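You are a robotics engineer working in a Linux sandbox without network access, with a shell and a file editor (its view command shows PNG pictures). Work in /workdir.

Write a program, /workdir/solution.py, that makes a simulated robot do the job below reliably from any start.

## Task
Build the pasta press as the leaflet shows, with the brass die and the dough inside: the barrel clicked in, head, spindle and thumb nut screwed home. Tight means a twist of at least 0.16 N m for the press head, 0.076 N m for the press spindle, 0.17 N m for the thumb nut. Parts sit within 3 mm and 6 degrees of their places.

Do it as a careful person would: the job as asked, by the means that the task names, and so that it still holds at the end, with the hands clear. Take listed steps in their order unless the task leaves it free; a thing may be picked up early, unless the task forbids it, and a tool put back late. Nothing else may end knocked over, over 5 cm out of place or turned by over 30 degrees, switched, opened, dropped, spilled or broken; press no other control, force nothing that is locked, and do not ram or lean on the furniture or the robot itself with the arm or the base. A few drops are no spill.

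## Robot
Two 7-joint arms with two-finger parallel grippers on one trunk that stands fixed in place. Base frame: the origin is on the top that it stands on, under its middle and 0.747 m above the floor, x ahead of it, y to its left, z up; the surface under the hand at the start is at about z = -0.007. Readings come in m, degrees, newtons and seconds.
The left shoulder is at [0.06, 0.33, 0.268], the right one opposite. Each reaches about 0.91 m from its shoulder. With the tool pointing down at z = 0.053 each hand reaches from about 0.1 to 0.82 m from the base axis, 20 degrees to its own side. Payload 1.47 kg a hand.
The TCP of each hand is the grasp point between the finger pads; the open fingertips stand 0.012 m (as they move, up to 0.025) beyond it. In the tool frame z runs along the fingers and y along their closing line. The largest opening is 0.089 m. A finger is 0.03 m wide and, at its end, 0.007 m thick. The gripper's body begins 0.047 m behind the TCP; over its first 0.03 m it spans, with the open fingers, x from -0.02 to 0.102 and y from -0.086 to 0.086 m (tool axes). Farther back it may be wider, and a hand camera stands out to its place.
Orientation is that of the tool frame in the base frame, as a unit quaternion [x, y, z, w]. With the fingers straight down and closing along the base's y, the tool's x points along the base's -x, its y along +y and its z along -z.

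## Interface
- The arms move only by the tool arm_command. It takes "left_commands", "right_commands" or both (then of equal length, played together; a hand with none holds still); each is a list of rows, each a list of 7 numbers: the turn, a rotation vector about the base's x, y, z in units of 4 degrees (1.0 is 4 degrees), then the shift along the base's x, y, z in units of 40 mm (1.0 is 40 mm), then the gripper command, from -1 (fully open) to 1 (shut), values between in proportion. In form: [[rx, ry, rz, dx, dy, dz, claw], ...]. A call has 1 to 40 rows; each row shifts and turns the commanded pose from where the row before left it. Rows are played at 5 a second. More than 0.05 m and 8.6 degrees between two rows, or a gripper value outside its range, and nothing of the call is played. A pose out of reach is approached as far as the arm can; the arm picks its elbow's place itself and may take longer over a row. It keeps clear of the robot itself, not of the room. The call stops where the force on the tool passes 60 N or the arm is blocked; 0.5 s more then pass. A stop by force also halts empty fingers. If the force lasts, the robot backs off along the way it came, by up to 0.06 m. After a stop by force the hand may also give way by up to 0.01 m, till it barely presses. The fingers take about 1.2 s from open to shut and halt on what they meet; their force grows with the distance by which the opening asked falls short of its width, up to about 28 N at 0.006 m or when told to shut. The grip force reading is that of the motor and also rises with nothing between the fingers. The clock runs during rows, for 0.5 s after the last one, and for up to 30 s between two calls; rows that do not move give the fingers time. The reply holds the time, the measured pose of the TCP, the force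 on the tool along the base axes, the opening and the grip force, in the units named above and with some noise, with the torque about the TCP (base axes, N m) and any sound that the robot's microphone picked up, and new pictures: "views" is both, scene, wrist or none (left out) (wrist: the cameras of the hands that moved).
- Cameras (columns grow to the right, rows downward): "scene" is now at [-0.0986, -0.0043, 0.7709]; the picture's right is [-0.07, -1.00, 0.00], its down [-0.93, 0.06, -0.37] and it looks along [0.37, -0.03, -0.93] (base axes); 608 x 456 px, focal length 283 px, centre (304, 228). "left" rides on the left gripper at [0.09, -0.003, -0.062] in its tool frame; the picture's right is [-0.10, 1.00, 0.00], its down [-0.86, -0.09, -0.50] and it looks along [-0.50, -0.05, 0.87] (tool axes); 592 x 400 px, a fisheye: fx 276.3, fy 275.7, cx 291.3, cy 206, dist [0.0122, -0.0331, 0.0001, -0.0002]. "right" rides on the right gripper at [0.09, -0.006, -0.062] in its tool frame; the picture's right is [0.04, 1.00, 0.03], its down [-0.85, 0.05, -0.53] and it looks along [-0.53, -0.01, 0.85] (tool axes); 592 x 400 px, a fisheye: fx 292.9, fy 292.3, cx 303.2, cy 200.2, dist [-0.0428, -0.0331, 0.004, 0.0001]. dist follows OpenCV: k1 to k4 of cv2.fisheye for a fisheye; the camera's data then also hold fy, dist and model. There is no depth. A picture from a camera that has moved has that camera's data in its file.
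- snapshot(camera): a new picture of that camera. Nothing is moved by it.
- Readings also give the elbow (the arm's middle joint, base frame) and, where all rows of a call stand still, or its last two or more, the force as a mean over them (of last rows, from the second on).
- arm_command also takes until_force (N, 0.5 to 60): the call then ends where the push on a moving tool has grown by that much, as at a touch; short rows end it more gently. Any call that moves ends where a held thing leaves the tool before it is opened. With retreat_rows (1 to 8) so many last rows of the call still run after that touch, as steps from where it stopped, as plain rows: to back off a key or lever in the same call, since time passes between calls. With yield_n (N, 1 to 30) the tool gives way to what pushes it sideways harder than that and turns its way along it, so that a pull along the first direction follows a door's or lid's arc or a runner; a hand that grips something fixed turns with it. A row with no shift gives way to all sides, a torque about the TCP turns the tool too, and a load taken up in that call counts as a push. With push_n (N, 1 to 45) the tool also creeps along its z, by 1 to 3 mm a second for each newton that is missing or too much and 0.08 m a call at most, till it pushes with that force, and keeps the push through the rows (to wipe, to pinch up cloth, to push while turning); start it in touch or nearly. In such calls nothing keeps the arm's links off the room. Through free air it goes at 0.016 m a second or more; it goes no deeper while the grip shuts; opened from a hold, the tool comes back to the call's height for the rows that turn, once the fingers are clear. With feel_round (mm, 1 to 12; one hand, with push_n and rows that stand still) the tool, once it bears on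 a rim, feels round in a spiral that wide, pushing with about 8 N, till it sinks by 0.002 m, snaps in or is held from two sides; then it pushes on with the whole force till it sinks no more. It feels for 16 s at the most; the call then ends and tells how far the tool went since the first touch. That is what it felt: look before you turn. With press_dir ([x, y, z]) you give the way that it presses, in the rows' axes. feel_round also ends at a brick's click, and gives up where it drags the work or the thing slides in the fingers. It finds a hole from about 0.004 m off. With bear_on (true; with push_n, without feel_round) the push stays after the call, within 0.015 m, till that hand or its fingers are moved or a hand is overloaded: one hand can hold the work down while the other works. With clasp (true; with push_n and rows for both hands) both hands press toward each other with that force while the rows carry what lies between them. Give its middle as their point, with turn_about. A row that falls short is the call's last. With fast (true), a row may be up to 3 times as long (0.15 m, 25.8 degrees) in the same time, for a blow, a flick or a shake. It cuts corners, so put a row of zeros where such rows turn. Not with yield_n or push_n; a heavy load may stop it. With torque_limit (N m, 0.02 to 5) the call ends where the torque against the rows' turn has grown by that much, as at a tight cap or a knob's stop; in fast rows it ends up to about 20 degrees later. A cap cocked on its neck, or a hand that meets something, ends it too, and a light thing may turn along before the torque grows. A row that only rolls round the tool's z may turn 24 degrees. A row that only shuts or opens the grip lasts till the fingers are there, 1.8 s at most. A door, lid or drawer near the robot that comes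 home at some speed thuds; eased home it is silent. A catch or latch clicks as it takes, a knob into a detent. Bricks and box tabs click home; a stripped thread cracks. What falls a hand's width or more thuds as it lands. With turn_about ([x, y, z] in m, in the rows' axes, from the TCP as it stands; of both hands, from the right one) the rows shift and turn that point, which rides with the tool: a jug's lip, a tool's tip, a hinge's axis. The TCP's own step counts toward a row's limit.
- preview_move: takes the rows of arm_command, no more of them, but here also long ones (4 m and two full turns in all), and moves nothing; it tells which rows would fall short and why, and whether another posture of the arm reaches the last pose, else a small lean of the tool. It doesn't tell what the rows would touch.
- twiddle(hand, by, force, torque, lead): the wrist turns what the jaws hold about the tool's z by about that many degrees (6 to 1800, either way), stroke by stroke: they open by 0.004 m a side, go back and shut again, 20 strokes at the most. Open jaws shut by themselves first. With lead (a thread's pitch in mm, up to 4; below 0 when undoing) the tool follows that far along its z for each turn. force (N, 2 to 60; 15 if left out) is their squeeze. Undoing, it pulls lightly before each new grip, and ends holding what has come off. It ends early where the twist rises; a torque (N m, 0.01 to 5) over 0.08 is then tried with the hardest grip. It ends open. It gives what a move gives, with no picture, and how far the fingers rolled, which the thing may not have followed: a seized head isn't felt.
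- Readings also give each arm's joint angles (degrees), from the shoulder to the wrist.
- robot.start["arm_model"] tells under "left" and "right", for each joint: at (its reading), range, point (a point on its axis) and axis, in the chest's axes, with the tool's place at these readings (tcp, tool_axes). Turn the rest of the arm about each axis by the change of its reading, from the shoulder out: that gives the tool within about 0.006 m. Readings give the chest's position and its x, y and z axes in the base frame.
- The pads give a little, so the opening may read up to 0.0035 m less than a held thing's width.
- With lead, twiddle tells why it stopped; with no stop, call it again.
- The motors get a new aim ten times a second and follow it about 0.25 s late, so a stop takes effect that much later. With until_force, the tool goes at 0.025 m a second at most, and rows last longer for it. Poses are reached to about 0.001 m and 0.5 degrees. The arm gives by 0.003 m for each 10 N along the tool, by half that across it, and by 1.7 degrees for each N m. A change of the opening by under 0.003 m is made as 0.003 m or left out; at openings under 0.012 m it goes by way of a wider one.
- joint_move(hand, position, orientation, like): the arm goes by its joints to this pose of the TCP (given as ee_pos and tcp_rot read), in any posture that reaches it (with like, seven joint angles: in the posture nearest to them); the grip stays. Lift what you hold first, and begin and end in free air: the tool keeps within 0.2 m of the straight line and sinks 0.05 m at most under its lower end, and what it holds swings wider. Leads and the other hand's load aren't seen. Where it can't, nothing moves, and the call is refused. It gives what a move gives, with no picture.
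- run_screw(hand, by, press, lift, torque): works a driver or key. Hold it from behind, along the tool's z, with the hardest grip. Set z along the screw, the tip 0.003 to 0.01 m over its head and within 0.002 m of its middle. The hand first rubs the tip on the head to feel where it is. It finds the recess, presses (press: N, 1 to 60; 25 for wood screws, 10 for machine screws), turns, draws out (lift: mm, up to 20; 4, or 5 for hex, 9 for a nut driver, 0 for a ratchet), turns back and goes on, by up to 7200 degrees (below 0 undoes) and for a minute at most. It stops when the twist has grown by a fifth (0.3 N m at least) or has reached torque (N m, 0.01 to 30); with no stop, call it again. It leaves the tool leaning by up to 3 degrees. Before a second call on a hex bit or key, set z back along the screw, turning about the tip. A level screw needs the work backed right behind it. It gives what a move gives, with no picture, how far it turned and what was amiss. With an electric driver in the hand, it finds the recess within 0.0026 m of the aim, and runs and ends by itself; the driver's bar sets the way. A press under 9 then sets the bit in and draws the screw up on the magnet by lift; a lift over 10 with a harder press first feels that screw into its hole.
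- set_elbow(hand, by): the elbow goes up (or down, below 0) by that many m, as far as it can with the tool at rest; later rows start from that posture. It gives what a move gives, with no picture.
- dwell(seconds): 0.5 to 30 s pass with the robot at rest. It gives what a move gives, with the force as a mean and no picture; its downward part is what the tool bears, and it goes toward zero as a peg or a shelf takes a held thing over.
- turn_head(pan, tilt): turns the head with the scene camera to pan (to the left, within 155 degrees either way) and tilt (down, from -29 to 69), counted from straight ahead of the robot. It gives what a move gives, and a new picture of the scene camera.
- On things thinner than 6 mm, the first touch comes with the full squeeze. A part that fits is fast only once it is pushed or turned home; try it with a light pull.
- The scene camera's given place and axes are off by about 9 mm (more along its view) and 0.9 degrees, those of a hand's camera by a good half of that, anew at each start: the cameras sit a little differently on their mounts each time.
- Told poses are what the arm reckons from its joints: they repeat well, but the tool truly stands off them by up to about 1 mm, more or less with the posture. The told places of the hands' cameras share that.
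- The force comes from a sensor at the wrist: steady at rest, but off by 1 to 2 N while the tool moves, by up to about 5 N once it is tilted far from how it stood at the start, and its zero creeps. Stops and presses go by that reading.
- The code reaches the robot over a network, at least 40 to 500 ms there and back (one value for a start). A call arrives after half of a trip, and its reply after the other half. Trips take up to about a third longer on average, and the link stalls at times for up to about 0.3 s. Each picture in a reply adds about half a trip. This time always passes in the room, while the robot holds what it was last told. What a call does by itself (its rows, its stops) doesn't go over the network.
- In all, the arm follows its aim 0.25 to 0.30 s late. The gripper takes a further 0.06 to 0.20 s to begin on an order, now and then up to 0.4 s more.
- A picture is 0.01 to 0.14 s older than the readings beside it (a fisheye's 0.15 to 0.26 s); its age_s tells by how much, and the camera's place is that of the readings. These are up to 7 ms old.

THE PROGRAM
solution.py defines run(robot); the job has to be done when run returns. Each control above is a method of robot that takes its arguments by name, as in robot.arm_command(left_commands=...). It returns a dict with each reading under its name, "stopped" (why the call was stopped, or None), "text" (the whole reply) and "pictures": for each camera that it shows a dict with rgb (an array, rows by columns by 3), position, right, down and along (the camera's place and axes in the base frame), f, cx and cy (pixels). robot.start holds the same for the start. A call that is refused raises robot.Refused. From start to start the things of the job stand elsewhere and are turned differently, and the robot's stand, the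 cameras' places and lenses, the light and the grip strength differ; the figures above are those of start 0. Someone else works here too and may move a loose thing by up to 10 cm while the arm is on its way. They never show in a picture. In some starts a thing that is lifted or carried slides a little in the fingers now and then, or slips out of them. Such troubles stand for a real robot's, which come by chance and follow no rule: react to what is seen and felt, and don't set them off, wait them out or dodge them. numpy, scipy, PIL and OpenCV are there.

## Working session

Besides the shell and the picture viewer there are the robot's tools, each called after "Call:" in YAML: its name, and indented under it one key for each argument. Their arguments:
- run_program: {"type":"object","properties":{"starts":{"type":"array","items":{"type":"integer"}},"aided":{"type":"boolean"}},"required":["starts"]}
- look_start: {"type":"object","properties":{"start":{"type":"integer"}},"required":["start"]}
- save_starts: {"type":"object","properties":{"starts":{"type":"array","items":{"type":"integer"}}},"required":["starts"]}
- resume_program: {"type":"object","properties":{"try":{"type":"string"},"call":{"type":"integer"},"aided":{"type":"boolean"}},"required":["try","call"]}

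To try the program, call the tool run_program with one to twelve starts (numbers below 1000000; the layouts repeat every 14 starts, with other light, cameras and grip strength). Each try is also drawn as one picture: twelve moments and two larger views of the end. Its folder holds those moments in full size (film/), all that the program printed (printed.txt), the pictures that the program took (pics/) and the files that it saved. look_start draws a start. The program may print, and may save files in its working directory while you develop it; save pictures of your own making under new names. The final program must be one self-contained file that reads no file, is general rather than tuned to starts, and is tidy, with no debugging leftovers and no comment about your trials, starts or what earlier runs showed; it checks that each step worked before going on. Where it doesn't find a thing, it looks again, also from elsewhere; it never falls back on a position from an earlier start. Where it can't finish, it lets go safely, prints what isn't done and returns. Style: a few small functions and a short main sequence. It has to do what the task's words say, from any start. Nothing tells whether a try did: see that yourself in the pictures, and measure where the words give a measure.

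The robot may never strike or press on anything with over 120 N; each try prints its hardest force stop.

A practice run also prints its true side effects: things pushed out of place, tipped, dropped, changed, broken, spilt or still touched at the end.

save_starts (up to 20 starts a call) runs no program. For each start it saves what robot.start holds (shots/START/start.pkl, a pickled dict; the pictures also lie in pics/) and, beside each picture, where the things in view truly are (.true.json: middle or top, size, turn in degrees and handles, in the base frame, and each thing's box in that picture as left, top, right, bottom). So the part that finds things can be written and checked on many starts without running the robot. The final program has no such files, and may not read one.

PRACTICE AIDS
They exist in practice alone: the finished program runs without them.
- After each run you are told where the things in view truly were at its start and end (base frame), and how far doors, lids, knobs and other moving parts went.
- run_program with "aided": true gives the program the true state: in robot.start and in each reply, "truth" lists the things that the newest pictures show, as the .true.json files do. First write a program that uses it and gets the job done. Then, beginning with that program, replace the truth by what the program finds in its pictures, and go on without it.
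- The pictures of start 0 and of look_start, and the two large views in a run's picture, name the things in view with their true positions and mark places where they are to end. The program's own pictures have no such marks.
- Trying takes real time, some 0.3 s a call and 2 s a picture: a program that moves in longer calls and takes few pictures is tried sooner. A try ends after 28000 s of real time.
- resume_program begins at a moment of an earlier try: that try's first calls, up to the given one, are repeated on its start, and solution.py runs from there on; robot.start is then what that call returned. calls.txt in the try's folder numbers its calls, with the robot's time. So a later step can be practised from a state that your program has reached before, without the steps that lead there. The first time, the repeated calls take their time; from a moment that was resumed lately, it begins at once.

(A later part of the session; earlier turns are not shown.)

```bash
cd /workdir && cat src/60_bench.py src/70_steps.py
```

```text
# ---------------------------------------------------------------- the bench

MAST = [Tube(58, -10, 40), Box(-80, 55, 28, 40, 108), Box(-110, 18, 20, 108, 800)]
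ARM_FOOT = [Tube(63, -10, 10), Tube(48, 10, 330)]
SURE = 0.3    # the likeness from which a thing counts as seen


def hand_points(opening):
    """Points on the skin of a hand."""
    half = opening / 2
    shape = [Box(-15, 15, half + 8, 0, 12), Box(-15, 15, half + 15, 12, 50), Box(-18, 18, half + 48, 55, 110),
             Box(-22, 22, 53, 72, 140), Tube(38, 102, 170), Tube(46, 170, 300),
             Box(-57, 78, 22, 104, 144), Box(78, 112, 20, 86, 124)]
    points = np.mgrid[-60:120:7, -98:99:7, 0:300:7].reshape(3, -1).T
    return points[abs(distance(shape, points) + 1) < 3.6]


def find_stand(robot):
    """The rough pose of the stand; the head looks round if the first pictures don't show it."""
    views = [View(picture) for picture in robot.start['pictures'].values()]
    for pan in (None, 0, 50, -50):
        if pan is not None:
            views.append(View(robot.turn_head(pan=pan, tilt=60)['pictures']['scene']))
        rough = search(STAND, views, frame((450, 0, -5)), 750)[0][1]
        score, pose = max((search(STAND, [view], rough, 90)[0] for view in views), key=lambda entry: entry[0])
        if score > 0.13:
            return pose
    raise Trouble('the stand was not found')


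class Bench:
    """The arms that reach the stand, and where the things are, in the stand's own frame."""

    def __init__(self, robot):
        stand = find_stand(robot)
        self.arms = sorted((Arm(robot, side, stand) for side in ('left', 'right')), key=lambda arm: arm.span(stand))
        self.places, self.built, self.active = {}, {}, self.arms[1]
        self.arms = [arm for arm in self.arms if arm is self.arms[0] or arm.span(stand) < 550]
        views = [self.calibrate(arm) for arm in self.arms]
        self.spot(views[-1])

    def use(self, arm):
        if arm is not self.active:
            self.active.travel(stance(self.active.pivots[0] + (280, 0, 0)))
            self.active = arm

    def approach(self, options):
        """Takes the first of these arms and poses that works, and brings that hand above it."""
        for arm, goal in islice(((arm, goal) for arm, goal in options if arm.reaches(goal)), 12):
            self.use(arm)
            if arm.travel(goal) and arm.can_move(goal):
                return arm, goal
        raise Trouble('no hand gets there')

    def tour(self, arm, stops):
        """Pictures from those of these stops that the arm reaches: y, z, heading and lean."""
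        views = []
        for y, z, heading, lean in stops:
            spot = arm.stand @ frame((0, y, 0))
            with suppress(Trouble):
                _, goal = self.approach([(arm, stance((*spot[:2, 3], z), arm.outward(spot) + heading, lean))])
                arm.move(goal)
                views.append(arm.look())
        return views

    def calibrate(self, arm):
        """Measures the stand, its size, and how the arm's camera sits. Gives the pictures."""
        def adjust(shape, cover, reach, rise):
            arm.stand, mount, quality = fit(shape, arm.stand, views, (10, 10, rise, 0, 0, 5, 0.05, *[5] * 3, *[0.5] * 3),
                                            reach, cover)
            arm.mount = arm.mount @ mount
            for view in views:
                view.pose = view.pose @ mount
            return quality

        views = self.tour(arm, [(0, CRUISE, heading, 0) for heading in (-135, -45, 45, 135)])
        arm.stand = search(STAND, views, arm.stand, 90)[0][1]
        adjust(STAND.shape, (), 12, 10)
        views += self.tour(arm, [(0, 185, *attitude) for attitude in ((150, 0), (90, -25), (0, 15), (-90, -25), (-150, 0))])
        adjust(STAND.shape, (), 12, 10)
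        if adjust([RING, *BOLTS], CASTING, 5, 10) < 0.6:
            raise Trouble('the stand could not be measured')
        arm.grip(0)
        spot = arm.stand @ frame((58, 0, RING.top))
        _, goal = self.approach([(arm, stance(spot[:3, 3], arm.outward(spot)))])
        arm.move(raised(goal, 16))
        rise = arm.feel(raised(goal, -8), 1, 3) - 8
        dbg('COLUMN', rise)
        with suppress(Trouble):
            spots = [arm.stand @ stance(heading=turn) @ frame((28, 0, RING.top)) for turn in (45, -45, 135, -135)]
            _, goal = self.approach((arm, stance(spot[:3, 3], arm.outward(spot))) for spot in spots)
            arm.move(raised(goal, 10))
            arm.stand = raised(arm.stand, arm.feel(raised(goal, -8), 1, 3) - 8)
            dbg('RINGTOP', arm.above(goal))
        arm.rise()
        adjust([RING, *BOLTS], CASTING, 5, 0)
        return views

    def spot(self, views):
        """Notes where the loose parts stand. Gives those that the views show."""
        stand, seen = self.active.stand, {}
        sightings = [(score, kind, inv(stand) @ pose) for kind in PARTS + [SPARE] if kind not in self.built
                     for score, pose in search(kind, views, stand, 390) if score > SURE]
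        for _, kind, place in sorted(sightings, key=lambda entry: (entry[1] is SPARE, -entry[0])):
            if kind not in seen and all(norm(place[:2, 3] - other[:2, 3]) > 28 for other in seen.values()):
                seen[kind] = place
        self.places.update(seen)
        return seen

    def seek(self, kind):
        """Looks for a part anew, from more and more places."""
        views = []
        self.active.grip(WIDEST)
        for y in (0, 190, -190):
            views += self.tour(self.active, [(y, CRUISE, heading, 0) for heading in range(-150, 151, 60)])
            if kind in self.spot(views):
                return
        raise Trouble('it was not found')

    def obstacles(self, arm, kind, behind):
        """The poses and shapes of all that a hand must miss, with the leaflet so far behind the ring."""
        found = [(stance(heading=arm.reply['head pan, tilt'][0]), MAST),
                 (arm.stand @ stance((behind, 0, 0), lean=30), [Box(0, 200, 900, 0, 300)])]
        found += [(frame((*each.pivots[0][:2], 0)), ARM_FOOT) for each in self.arms]
        if kind:
            found += [(arm.stand, STAND.shape)]
            found += [(arm.stand @ place, other.base) for other, place in self.places.items() if other.base]
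            found += [(arm.stand @ place, other.shape) for other, place in (self.places | self.built).items()
                      if other is not kind]
        return found

    def seats(self, arm, kind):
        """The poses that a part may have when it has entered the press."""
        seat = arm.stand @ frame((0, 0, kind.heights[1]))
        if kind is CRANK:
            return [seat @ stance(heading=bearing(self.built[SPINDLE][:, 0]) + turn) @ frame((THROW, 0, 0))
                    for turn in range(0, 360, 90)]
        return [seat @ stance(heading=turn) for turn in ((-90, 90) if kind is BARREL else range(0, 360, 30))]

    def grasps(self, kind):
        """The arms and poses by which a part can be both taken and put in, the best first."""
        options = []
        for arm, (rank, (x, z, width)) in product(self.arms, enumerate(kind.holds)):
            part = arm.stand @ self.places[kind]
            obstacles = self.obstacles(arm, kind, max(self.places[kind][0, 3] + 50, 120))
            skin = hand_points(width * arm.scale + PLAY)
            turns = (0, 10, -10, 180, 170, 190) if kind is CRANK else range(0, 360, 10)
            for turn, lean in product(turns, range(-24, 33, 8)):
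                goal = stance(carry(part, (x, 0, z)), bearing(part[:, 0]) + turn, lean)
                goal = raised(goal, max(0, 3 + abs(lean) / 4.5 - z) * bool(lean))
                options.append((strain(arm, goal, skin, obstacles) + abs(lean) / 4 + 2 * rank
                                + (kind is CRANK) * abs(wrapped(turn, 180)) / 5, arm, goal))
        for cost, arm, goal in sorted(options, key=lambda entry: entry[0]):
            held = inv(arm.stand @ self.places[kind]) @ goal
            if cost < np.inf and arm.reaches(goal) and any(arm.reaches(seat @ held) for seat in self.seats(arm, kind)):
                yield arm, goal


def strain(arm, goal, skin, obstacles):
    """How awkward a pose of the hand is; infinite if the hand would touch something."""
    gap = min(distance(shape, carry(inv(pose) @ goal, skin)).min() for pose, shape in obstacles)
    twist = abs(wrapped(bearing(goal[:, 0]) - arm.outward(goal)))
    return 60 / gap + (twist / 110) ** 2 + arm.span(goal) / 50 if gap > 2 else np.inf


# ---------------------------------------------------------------- the steps

PLAY = 14     # by how much the fingers open wider than the part


def sight(arm, kind, pose, views):
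    """The pose of a part on the bench, after one more close look at where it is thought to be."""
    views.append(arm.look())
    shape = [*kind.shape, *kind.base]
    pose, _, _ = fit(shape, pose, views, (8, 8, 0.5, 0, 0, 5 * bool(kind.period)), 8 / len(views))
    if likeness(kind, shape, pose, np.zeros((1, 3)), views[-1:])[0] < (0.2, 0.12, 0.05)[len(views) - 1]:
        raise Trouble('it is not where it was')
    return pose


def fetch(bench, kind):
    """Picks a part up. Gives the arm and the part's pose in its hand."""
    arm, goal = bench.approach(bench.grasps(kind))
    part = arm.stand @ bench.places[kind]
    held, views = inv(goal) @ part, []
    width = arm.scale * min(kind.holds, key=lambda hold: abs(hold[0] - inv(held)[0, 3]))[2]
    arm.grip(width + PLAY)
    arm.move(raised(goal, 130 - goal[2, 3]))
    for height in (arm.scale * max(solid.top for solid in kind.shape) + part[2, 3] + 10, goal[2, 3]):
        part = sight(arm, kind, part, views)
        goal = part @ inv(held)
        arm.move(raised(goal, arm.above(goal)))
        if arm.feel(raised(goal, height - goal[2, 3]), 5, 4) > 3:
            raise Trouble('the hand met something on its way down')
    held = inv(arm.pose) @ sight(arm, kind, part, views)
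    arm.grip(width - 8 if kind is DOUGH else 0)
    if kind is not DOUGH and abs(arm.width - width) > 4:
        raise Trouble('the fingers did not take it')
    arm.look()
    if kind is CRANK:
        held = stance(heading=-wrapped(bearing(held[:, 0]), 180)) @ held
    held[1, 3] = 0
    bench.places[kind] = inv(arm.stand) @ arm.pose @ held
    arm.move(raised(arm.pose, 35), 8)
    arm.rise()
    return arm, held


def regard(arm, kind, held):
    """The pose of the part in the hand, which may have slid in the fingers."""
    view = arm.look()
    REC(kind, arm, held)
    return held


def enter(bench, arm, kind, held):
    """Lowers a held part into the press, feeling for the opening if it meets a rim."""
    depth = arm.scale * (kind.heights[0] - kind.heights[1])
    for _ in range(3):
        held = regard(arm, kind, held)
        skin, obstacles = hand_points(arm.width), bench.obstacles(arm, None, 120)
        goals = sorted((seat @ inv(held) for seat in bench.seats(arm, kind)),
                       key=lambda goal: strain(arm, goal, skin, obstacles))
        _, goal = bench.approach((arm, goal) for goal in goals)
        arm.move(raised(goal, depth + 20))
        held = regard(arm, kind, held)
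        arm.move(raised(goal, depth + 4), 5)
        if arm.feel(goal, 2, 3) > 2:
            arm.rest(push_n=5, feel_round=4, press_dir=[0, 0, -1])
        regard(arm, kind, held)
        if arm.above(goal) < 2:
            return inv(arm.stand) @ goal @ held
        arm.rise()
    raise Trouble('it did not go in')


def let_go(arm):
    arm.grip(arm.width + PLAY)
    arm.move(raised(arm.pose, 45), 15)


def tamp(bench, arm, x, z, force):
    """Presses down with the shut fingers to a height. Gives by how much they stop short."""
    spot = arm.stand @ frame((x, 0, z))
    arm.grip(0)
    _, goal = bench.approach([(arm, stance(spot[:3, 3], arm.outward(spot)))])
    arm.move(raised(goal, 35))
    return arm.feel(goal, 1.5, force)


def click(bench, arm, kind):
    """Presses the barrel down by its lugs till it clicks."""
    let_go(arm)
    lugs = carry(arm.stand, (0, 0, 132))
    _, goal = bench.approach((arm, stance(lugs, bearing(arm.stand[:, 0]), lean)) for lean in (0, 10, 20))
    arm.move(raised(goal, 50))
    arm.feel(goal, 5, 4)
    arm.grip(0)
    arm.look()
    for force in (15, 25, 35, 45, 45):
        arm.rest(push_n=force, press_dir=[0, 0, -1])
        if 'snap' in arm.reply['text']:
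            return let_go(arm)
    let_go(arm)
    dbg('NOCLICK')


def drop_in(bench, arm, kind):
    let_go(arm)
    arm.look()
    if tamp(bench, arm, 0, RIM - (12 if kind is PISTON else 4), 4 if kind is DOUGH else 16) > (10 if kind is PISTON else 2):
        raise Trouble('it sticks in the mouth of the barrel')


def screw(bench, arm, kind, torque, lead):
    arm.grip(arm.width + PLAY)
    spot = arm.stand @ frame((0, 0, kind.heights[1] + kind.holds[0][1]))
    arm.move(stance(spot[:3, 3], bearing(arm.pose[:, 0])), 5)
    arm.look()
    for _ in range(8):
        arm.call('twiddle', hand=arm.side, by=1800, torque=torque, lead=min(4, lead * arm.scale))
        if 'stopped:' in arm.reply['text']:
            break
    tight = 'rose to the torque' in arm.reply['text']
    arm.look()
    arm.move(raised(arm.pose, 45), 15)
    view = arm.look()
    if not tight:
        raise Trouble('it did not screw home')


def lay_on(bench, arm, kind):
    let_go(arm)


def sight_square(bench, arm):
    views = bench.tour(arm, [(0, 285, heading, 0) for heading in (-60, 0, 60)])
    turns = [arm.stand @ stance((0, 0, SPINDLE.heights[2]), turn) for turn in range(0, 90, 2)]
    bench.built[SPINDLE] = inv(arm.stand) @ ranked(SPINDLE, SPINDLE.shape, turns, lattice(2, 0.5), views)[0][1]


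STEPS = [(BARREL, click), (DIE, drop_in), (DOUGH, drop_in), (PISTON, drop_in),
         (HEAD, partial(screw, torque=0.3, lead=2)), (SPINDLE, partial(screw, torque=0.14, lead=6)),
         (CRANK, lay_on), (NUT, partial(screw, torque=0.3, lead=1.1))]


def install(bench, kind, fasten):
    for attempt in range(3):
        try:
            if attempt or kind not in bench.places:
                bench.seek(kind)
            arm, held = fetch(bench, kind)
            break
        except Trouble as trouble:
            print(kind.name, trouble)
            bench.active.rise()
            if 'not found' in str(trouble): raise
    else:
        raise Trouble('not fetched')
    seat = enter(bench, arm, kind, held)
    fasten(bench, arm, kind)
    bench.built[kind] = raised(seat, kind.heights[2] - kind.heights[1])
    arm.rise()
    arm.look()
    if kind is SPINDLE:
        sight_square(bench, arm)


def run(robot):
    bench = Bench(robot)
    for kind, fasten in STEPS:
        install(bench, kind, fasten)
```

```bash
cd /workdir && cat dev/hook.py dev/tail.py dev/env.py dev/rep.py dev/sm.sh dev/lg.sh build.sh; ls runs | tail -30; cat tmp/t13.py
```

```text
import pickle, builtins, traceback, time as _time
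np.set_printoptions(precision=1, suppress=True, linewidth=200)
LOG = []; TRUTH = {}; NCALL = [0]
def dbg(*a):
    with open('dbg.txt', 'a') as f: builtins.print(*a, file=f)
def fmt(p):
    z = p[:3, 2] / norm(p[:3, 2])
    return '(%.1f %.1f %.1f h%.1f t%.1f)' % (*p[:3, 3], bearing(p[:, 0]), np.degrees(np.arccos(np.clip(z[2], -1, 1))) * (1 if p[2, 0] <= 0 else -1))
class Spy:
    def __init__(s, robot):
        s.r = robot; s.start = robot.start; s.Refused = robot.Refused; s.keep(dict(robot.start), 'start')
    def keep(s, r, tag):
        for t in r.get('truth', []): TRUTH[t['name']] = t
        if r.get('pictures'):
            r = dict(r); r['tag'] = tag; r['n'] = NCALL[0]; LOG.append(r)
    def __getattr__(s, name):
        def f(**kw):
            st = [x.name for x in traceback.extract_stack()[:-1]]
            tag = '/'.join([x for x in st[st.index('run') if 'run' in st else 0:] if x not in ('run', 'call', 'main', 'real_run', '<listcomp>', '<module>', 'g', 'f')][-3:])
            try: r = getattr(s.r, name)(**kw)
            except s.Refused as e:
                NCALL[0] += 1; dbg(NCALL[0], tag, 'REFUSED', e); raise
            NCALL[0] += 1
            h = kw.get('hand') or ('left' if 'left_commands' in kw else 'right' if 'right_commands' in kw else None)
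            if name == 'preview_move':
                if not r['text'].startswith('every row'): dbg(NCALL[0], tag, 'PREVIEW', r['text'][:400].replace('\n', ' | '))
            elif h:
                extra = [l[:150] for l in r['text'].split('\n') if not l.startswith(('hardest', 'left_', 'right_', 'chest', 'head pan', 'time', h + ' joints allow', 'pictures'))]
                P = frame(1000 * np.array(r[h + '_ee_pos']), Rotation.from_quat(r[h + '_tcp_rot']).as_rotvec(degrees=True)) @ TIPS
                dbg(NCALL[0], tag, h[0], 't%.0f' % r['time'], fmt(P), 'F', *r.get(h + '_mean force', r[h + '_ft_force']), 'w%.1f' % (1000 * r[h + '_gripper_width']), r[h + '_finger_force'],
                    'q', *['%d' % v for v in r[h + '_joint angles']], *(['like'] + ['%d' % v for v in kw['like']] if 'like' in kw and abs(np.array(kw['like']) - r[h + '_joint angles']).max() > 8 else []),
                    'L%d' % len(LOG) if r.get('pictures') else '', *extra)
            s.keep(r, tag)
            return r
        return f
def wrap_run(fn):
    def run(robot):
        t = _time.time()
        try: fn(Spy(robot))
        except Exception as e: dbg('CRASH', repr(e), *['%s:%d' % (x.name, x.lineno) for x in traceback.extract_tb(e.__traceback__) if x.name != 'g'])
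        finally:
            dbg('real', round(_time.time() - t), 'cpu', round(_time.process_time()))
            pickle.dump(LOG, open('log.pkl', 'wb'))
    return run
TN={'barrel':'press barrel','dough':'pasta dough','piston':'press piston','head':'press head','spindle':'press spindle','crank':'press crank'}
def tru(kind):
    t = {x['name']: x for x in LOG[-1].get('truth', [])}.get(TN.get(kind.name, kind.name))
    return t and 'TRUE %d %d z%d..%d yaw %d tilt %d' % (*np.round(np.array(t['centre'][:2]) * 1e3), *np.round(np.array(t['foot_top_z']) * 1e3), t['yaw'], t['tilt'])
def REC(kind, arm, held):
    LOG[-1].update(kind=kind.name, held=held.copy(), hand=arm.pose, mount=arm.mount, stand=arm.stand)
    dbg('   held', kind.name, fmt(arm.pose @ held), tru(kind))
def _wrap(name, after=None, before=None, owner=None):
    fn = getattr(owner, name) if owner else globals()[name]
    def g(*a, **k):
        if before: before(*a, **k)
        try: r = fn(*a, **k)
        except Trouble as e:
            if not getattr(e, 'told', 0): dbg('   TROUBLE in', name, e, CUR and tru(CUR[-1])); e.told = 1
            raise
        if after: after(r, *a, **k)
        return r
    setattr(owner, name, g) if owner else globals().__setitem__(name, g)
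CUR = []
_wrap('install', before=lambda b, k, *a: (CUR.append(k), dbg('STEP', k.name, 'call', NCALL[0])), after=lambda r, b, k, *a: dbg('DONE', k.name, fmt(b.active.stand @ b.built[k]), tru(k)))
_wrap('look', owner=Arm, after=lambda r, arm: LOG[-1].update(hand=arm.pose, mount=arm.mount, stand=arm.stand, cur=CUR[-1].name if CUR else None))
_wrap('sight', after=lambda r, arm, k, p, *a: (LOG[-1].update(guess=p, seen=r), dbg('   sight', k.name, fmt(r), tru(k), 'like %.2f' % likeness(k, [*k.shape, *k.base], r, np.zeros((1, 3)), a[0][-1:])[0])))
_wrap('calibrate', owner=Bench, after=lambda r, b, arm: dbg('CAL', arm.side, fmt(arm.stand), 'S %.3f' % arm.scale))
_wrap('spot', owner=Bench, after=lambda r, b, v: dbg('SPOT', *['%s %d %d;' % (k.name, *(b.active.stand @ p)[:2, 3]) for k, p in r.items()]))
for _n in ('fetch', 'enter'): _wrap(_n)
run = wrap_run(run)
import pickle,time,sys,glob,os,copy
for f in sorted(glob.glob('/workdir/src/[0-9]*.py')): exec(compile(open(f).read(),f,'exec'))
np.set_printoptions(precision=2,suppress=True,linewidth=200)
sys.path.insert(0,'/workdir/dev'); from geo import tile
def draw(view,shape,pose,cover=(),k=3,pad=12,size=None,text=''):
    pts,px,n=view.trace(inv(view.pose)@pose,shape,cover)
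    x0,y0=int(max(px.real.min()-pad,0)),int(max(px.imag.min()-pad,0))
    im=view.lens['rgb'][y0:int(px.imag.max()+pad),x0:int(px.real.max()+pad),::-1]
    if im.size==0: return np.zeros((10,10,3),np.uint8)
    if size: k=size/max(im.shape[:2])
    im=cv2.resize(im,None,fx=k,fy=k,interpolation=cv2.INTER_CUBIC)
    for p in px: cv2.circle(im,(int((p.real-x0+.5)*k),int((p.imag-y0+.5)*k)),int(len(im)>200),(0,255,0),-1)
    im=im[::-1,::-1].copy() if 'dist' in view.lens else im
    cv2.putText(im,text,(2,12),0,.45,(0,255,255),1)
    return im
def dims(make,p0,obs,cover=(),w=3,its=6):
    """make(p)->shape; obs: list of (view,pose). Gauss-Newton on the dimensions."""
    p=np.array(p0,float)
    for it in range(its):
        J=[];R=[];W=[]
        for v,pose in obs:
            local=inv(v.pose)@pose; eye=inv(local)[:3,3]
            al=lambda q: np.vstack([e for s in make(q) for e in s.edges(eye)])[:,:3]
            A=al(p); pts,px,n=v.trace(local,make(p),cover)
            idx=norm(A[None]-pts[:,None],axis=2).argmin(1)
            f,t=nearest_edges(v,px,n,w)
            cols=[]
            for e in np.eye(len(p)):
                B=al(p+1e-4*e)
                cols.append(((v.project(carry(local,B[idx]))-px)/n).real*1e4 if len(B)==len(A) else 0*t)
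            J.append(np.transpose(cols));R.append(((px-f)/n).real);W.append(t)
        J=np.vstack(J);R=np.concatenate(R);W=np.concatenate(W)/(1+(R/(1.5 if it<3 else .7))**2)
        H=J.T*W@J; p-=np.linalg.solve(H+.3*np.eye(len(p)),J.T@(W*R))
    return p
import json
STARTS=sorted((int(d) for d in os.listdir('/workdir/shots')),key=lambda s:(s%14,s))
def shot(s):
    st=pickle.load(open(f'/workdir/shots/{s}/start.pkl','rb')); T={}
    for f in glob.glob(f'/workdir/shots/{s}/pics/*.true.json'):
        for t in json.load(open(f))['things']: T[t['name']]=t
    return st,T
cv2.setNumThreads(1)
from multiprocessing import Pool
def pmap(f,xs):
    with Pool(2) as P: return P.map(f,xs,1)
def load(d):
    L=pickle.load(open(d+'/log.pkl','rb')); T={}
    for r in L:
        for t in r.get('truth',[]): T.setdefault(t['name'],t)
    return L,T
SURV=sorted(glob.glob('/workdir/runs/02[67]_*'))
TN={'barrel':'press barrel','dough':'pasta dough','piston':'press piston','head':'press head','spindle':'press spindle','crank':'press crank'}
def true_pose(kind,T,stand):
    t=T.get(TN.get(kind.name,kind.name))
    if t is None: return None
    S=norm(stand[:,0]); P=stance((t['centre'][0]*1e3,t['centre'][1]*1e3,stand[2,3]),t['yaw'])@sized(S)
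    return P@frame((37,0,0)) if kind is CRANK else P
def survey_views(d,hands=('left','right'),pick=lambda vp:True):
    L,T=load(d); C=pickle.load(open('/workdir/tmp/cals.pkl','rb'))[d]
    V=[]
    for h in hands:
        for r in L:
            if h in C and 'vp' in r and h in r['pictures'] and pick(r['vp']):
                v=View(r['pictures'][h],C[h][1]); v.vp=r['vp']; v.h=h; V.append(v)
    return V,T,C
KIND={k.name:k for k in PARTS+[SPARE]}
def looks(run,tagpart=''):
    for d in sorted(glob.glob(f'/workdir/runs/{run}*')):
        for r in pickle.load(open(d+'/log.pkl','rb')):
            if 'mount' in r and tagpart in r['tag']:
                r['s']=d.split('start')[1]; yield r
def vw(r): return View(list(r['pictures'].values())[0],r['mount'])
def tr(r,kind): return {t['name']:t for t in r['truth']}.get(TN.get(kind.name,kind.name))
def tp(r,kind): return true_pose(kind,{t['name']:t for t in r['truth']},r['stand'])
def rep(f, *pairs):
    f='/workdir/'+f; s=open(f).read()
    for a,b in zip(pairs[::2],pairs[1::2]):
        assert s.count(a)==1,(f,s.count(a),a)
        s=s.replace(a,b)
    open(f,'w').write(s)
def repdef(f, name, new):
    import re
    f='/workdir/'+f; s=open(f).read()
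    m=re.search(r'^( *)def '+name+r'\(.*\n(?:(?:\1 .*)?\n)*',s,re.M); assert m,name
    body=m.group(0); tail=body[len(body.rstrip('\n')):]
    open(f,'w').write(s[:m.start()]+new.strip('\n')+tail+s[m.end():])
# usage: sm.sh RUN  -> one block a start
for d in /workdir/runs/$1_*; do echo "== ${d##*_start} $(grep -c ^DONE $d/dbg.txt) done, $(tail -1 $d/dbg.txt)"; grep -E "TROUBLE|CRASH|NOCLICK|left the tool|${2:-zzzz}" $d/dbg.txt | sed 's/ q [-0-9 ]*/ /' | cut -c1-${W:-170}; done
# usage: lg.sh RUN START FROM TO
awk -v a=$3 -v b=$4 '$1 ~ /^[0-9]+$/ {n=$1} n>=a && n<=b' /workdir/runs/$1_start$2/dbg.txt | sed -E "${Q:-s/ q [-0-9 ]*/ /}; s/stopped in row ([0-9]+) \([a-z]+ hand\): /STOP\1 /; s/the force on the tool changed by as much as was asked.*/force/; s/; the commanded pose.*//; s/the (left|right) tool went since the first touch:/went/; s/^([0-9]+) [a-z_]+\/([a-z_]+\/)/\1 \2/" | grep -vE "${X:-look/rest}" | cut -c1-${W:-200}
cd /workdir; cat src/[0-9]*.py dev/hook.py dev/tail.py > solution.py
027_start112
027_start120
027_start127
027_start145
027_start150
028_start100
028_start101
028_start102
028_start104
028_start105
028_start107
028_start109
028_start111
028_start112
028_start120
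028_start127
028_start145
029_start104
030_start100
030_start102
030_start104
030_start105
030_start107
030_start109
030_start111
030_start112
030_start115
030_start120
030_start127
030_start145
exec(open('/workdir/dev/env.py').read())
class R: pass
def one(d):
    L,T=load(d); C=pickle.load(open('/workdir/tmp/cals.pkl','rb'))[d]
    r=R(); r.start=L[0]; b=Bench.__new__(Bench); b.arms=[Arm(r,h,C[h][0]) for h in C]; st=b.arms[0].stand
    b.places={k:inv(st)@true_pose(k,T,st) for k in PARTS+[SPARE]}; b.built={}; row=[]; t=time.time()
    for k in PARTS:
        o=next(b.grasps(k),None)
        if o is None: row.append('      NONE       ')
        else:
            arm,g=o; sk=hand_points(k.holds[0][2]*arm.scale+PLAY)
            gap=min(distance(s,carry(inv(p)@g,sk)).min() for p,s in b.obstacles(arm,k,max(b.places[k][0,3]+50,120)))
            row.append('%s%3d %4d %3d g%2d'%(arm.side[0],arm.span(g),wrapped(bearing(g[:,0])-arm.outward(g)),round(-np.degrees(np.arcsin(g[2,0]))),gap)+(' x%d'%(inv(arm.stand@b.places[k])@g)[0,3] if k is CRANK else ''))
        b.built[k]=raised(inv(st)@b.seats(b.arms[0],k)[-1],k.heights[2]-k.heights[1])
    return '%2d '%(int(d.split('start')[1])%14)+'|'.join(row)+' %ds'%(time.time()-t)
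for t in pmap(one,SURV[1:]): print(t)
```

```bash
cd /workdir && cat tmp/t28.py; cat tmp/t27.py; sh dev/sm.sh 030 | head -150
```

```text
exec(open('/workdir/dev/env.py').read())
R=pickle.load(open('tmp/regards.pkl','rb'))
R=[r for r in R if (inv(r['stand'])@r['hand']@r['held'])[2,3]>KIND[r['kind']].heights[0]+8]
def reg(k,v,hand,held,w):
    sq=np.diag([1,w,1,1]); out=[]
    for pitch in range(-24,25,3):
        sh=lattice(10.5,1)[:,[0,2,1]]
        H=frame((0,0,10),(0,pitch,0))@raised(held,-10)
        sc=contour(k.shape,hand@sq@H,sh@hand[:3,:3].T,v); out.append((sc.max(),frame(sh[sc.argmax()])@H))
    s,H=max(out,key=lambda e:e[0])
    s0=contour(k.shape,hand@sq@held,lattice(1.25,.5)[:,[0,2,1]]@hand[:3,:3].T,v).max()
    P,_,q=fit(k.shape,hand@sq@H,[v],(1,1,1,3,3,3*bool(k.period)),1.5)
    return s,s0,H,inv(hand@sq)@P
def f(r):
    k=KIND[r['kind']]; v=vw(r); o=(-75,0,0) if k is CRANK else (0,0,0); S=norm(r['stand'][:,0]); out=[]
    h=list(r['pictures'])[0]; w=r[h+'_gripper_width']*1e3/34/S+float(sys.argv[1]) if k is DOUGH else 1
    for D in (np.eye(4),frame((0,0,10),(0,8*(-1)**r['n'],0))@frame((0,0,-10)),frame((0,0,4))):
        s,s0,H,H2=reg(k,v,r['hand'],D@r['held'],w)
        out.append([s,s-s0]+[x for A in (H,H2) for x in (*(carry(r['hand']@A,o)-carry(r['hand']@r['held'],o))@stance(heading=bearing(r['hand'][:,0]))[:3,[0,2]],turn_of(A@inv(r['held']))[1])])
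    return out
E=np.array(pmap(f,R))
for k in PARTS:
    e=E[[r['kind']==k.name for r in R]]
    print(k.name.ljust(10),len(e),'s %.2f-%.2f'%(e[:,0,0].min(),np.median(e[:,0,0])),'gain none max %.2f pitch8 min %.2f med %.2f z4 min %.2f'%(e[:,0,1].max(),e[:,1,1].min(),np.median(e[:,1,1]),e[:,2,1].min()),'rms',np.sqrt((e[:,:,2:]**2).mean((0,1))).round(1),'max',abs(e[:,:,2:]).max((0,1)).round(1))
exec(open('/workdir/dev/env.py').read())
R=pickle.load(open('tmp/sights.pkl','rb'))
G={}
for r in R:
    k=KIND[r['cur']]; G.setdefault((k.name,r['s'],tuple(tr(r,k)['centre'][:2]),r['stand'][0,3]),[]).append(r)
Z=np.zeros((1,3))
def f(key):
    k=KIND[key[0]]; rs=G[key][:3]; sh=[*k.shape,*k.base]; out=[]; rng=np.random.default_rng(1)
    if len(rs)<3 or rs[0]['hand'][2,3]<120: return out
    V=[vw(r) for r in rs]; P=tp(rs[0],k)
    for n in (1,2,3):
        P,_,q=fit(sh,P,V[:n],(8,8,.5,0,0,5*bool(k.period)),8/n); out.append((k.name,n,0,contour(sh,P,Z,V[n-1])[0]))
        for d in (7,20,50):
            a=rng.uniform(0,6.3); M=frame((d*np.cos(a),d*np.sin(a),0)); v=copy.copy(V[n-1]); v.pose=M@v.pose
            Q,_,q=fit(sh,P,V[:n-1]+[v],(8,8,.5,0,0,5*bool(k.period)),8/n)
            if norm((Q-M@P)[:3,3])>2.5: out.append((k.name,n,d,contour(sh,Q,Z,v)[0]))
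    return out
O=sum(pmap(f,list(G)),[])
for k in PARTS:
    print(k.name.ljust(10),*['| n%d true %.2f-%.2f false'%(n,*np.percentile([o[3] for o in O if o[:3]==(k.name,n,0)],(0,50)))+''.join(' %.2f'%max([o[3] for o in O if o[:3]==(k.name,n,d)]+[0]) for d in (7,20,50)) for n in (1,2,3)])
== 100 6 done, real 1382 cpu 166
   TROUBLE in sight it is not where it was TRUE 316 82 z-8..82 yaw -77 tilt 0
   TROUBLE in sight it is not where it was TRUE 57 -145 z-8..39 yaw -97 tilt 0
   TROUBLE in fetch no hand gets there TRUE 57 -145 z-8..39 yaw -97 tilt 0
   TROUBLE in sight it is not where it was TRUE 57 -145 z-8..39 yaw -97 tilt 0
   TROUBLE in install not fetched TRUE 57 -145 z-8..39 yaw -97 tilt 0
CRASH Trouble('not fetched') run:860 run:821 install:808
== 102 8 done, real 1440 cpu 111
== 104 3 done, real 644 cpu 103
   TROUBLE in sight it is not where it was TRUE 124 -107 z-10..11 yaw -115 tilt 0
   TROUBLE in sight it is not where it was TRUE 124 -107 z-10..11 yaw -115 tilt 0
   TROUBLE in sight it is not where it was TRUE 124 -107 z-10..11 yaw -115 tilt 0
   TROUBLE in install not fetched TRUE 124 -107 z-10..11 yaw -115 tilt 0
CRASH Trouble('not fetched') run:860 run:821 install:808
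== 105 6 done, real 1231 cpu 137
   TROUBLE in fetch no hand gets there TRUE 12 -116 z-3..45 yaw -76 tilt 0
   TROUBLE in fetch no hand gets there TRUE 12 -116 z-3..45 yaw -76 tilt 0
   TROUBLE in fetch no hand gets there TRUE 12 -116 z-3..45 yaw -76 tilt 0
   TROUBLE in install not fetched TRUE 12 -116 z-3..45 yaw -76 tilt 0
CRASH Trouble('not fetched') run:860 run:821 install:808
== 107 3 done, real 969 cpu 175
   TROUBLE in sight it is not where it was TRUE 227 108 z-4..31 yaw -94 tilt 0
   TROUBLE in sight it is not where it was TRUE 227 108 z-4..31 yaw -94 tilt 0
   TROUBLE in sight it is not where it was TRUE 167 130 z-4..17 yaw -127 tilt 0
   TROUBLE in sight it is not where it was TRUE 167 130 z-4..17 yaw -127 tilt 0
   TROUBLE in sight it is not where it was TRUE 167 130 z-4..17 yaw -127 tilt 0
   TROUBLE in install not fetched TRUE 167 130 z-4..17 yaw -127 tilt 0
CRASH Trouble('not fetched') run:860 run:821 install:808
== 109 6 done, real 1208 cpu 102
   TROUBLE in enter it did not go in TRUE 223 30 z227..272 yaw 66 tilt 0
CRASH Trouble('it did not go in') run:860 run:821 install:809 enter:723
== 111 1 done, real 610 cpu 119
   TROUBLE in sight it is not where it was TRUE 177 -73 z-9..7 yaw -77 tilt 0
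   TROUBLE in sight it is not where it was TRUE 177 -73 z-9..7 yaw -77 tilt 0
   TROUBLE in sight it is not where it was TRUE 177 -73 z-9..7 yaw -77 tilt 0
   TROUBLE in install not fetched TRUE 177 -73 z-9..7 yaw -77 tilt 0
CRASH Trouble('not fetched') run:860 run:821 install:808
== 112 3 done, real 719 cpu 95
   TROUBLE in install it sticks in the mouth of the barrel TRUE 205 -31 z166..188 yaw -62 tilt 1
CRASH Trouble('it sticks in the mouth of the barrel') run:860 run:821 install:810 drop_in:761
== 115 3 done, real 864 cpu 127
   TROUBLE in sight it is not where it was TRUE 267 117 z0..85 yaw -34 tilt 0
   TROUBLE in install it sticks in the mouth of the barrel TRUE 186 -19 z159..179 yaw -115 tilt 0
CRASH Trouble('it sticks in the mouth of the barrel') run:860 run:821 install:810 drop_in:761
== 120 2 done, real 725 cpu 116
   TROUBLE in sight it is not where it was TRUE 392 179 z-6..30 yaw -90 tilt 0
240 approach/travel/swing l t492 (311.8 46.2 320.3 h-56.8 t0.3) F -0.7 0.8 0.1 w27.2 0.1 like 70 -16 0 114 0 81 13  heard: thud stopped (left hand): the held thing left t
   TROUBLE in enter it slipped out of the fingers TRUE 392 179 z302..338 yaw -90 tilt 0
CRASH Trouble('it slipped out of the fingers') run:860 run:821 install:809 enter:713 approach:540 travel:482 swing:468 call:421
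== 127 5 done, real 818 cpu 81
   TROUBLE in enter the left arm fell short TRUE 501 350 z185..279 yaw 15 tilt 0
CRASH Trouble('the left arm fell short') run:860 run:821 install:809 enter:716 move:441
== 145 2 done, real 438 cpu 69
   TROUBLE in fetch the hand met something on its way down TRUE 229 347 z-9..26 yaw 25 tilt 0
   TROUBLE in install the left arm fell short TRUE 229 347 z-9..26 yaw 25 tilt 0
CRASH Trouble('the left arm fell short') run:860 run:821 install:805 rise:464 move:441
```

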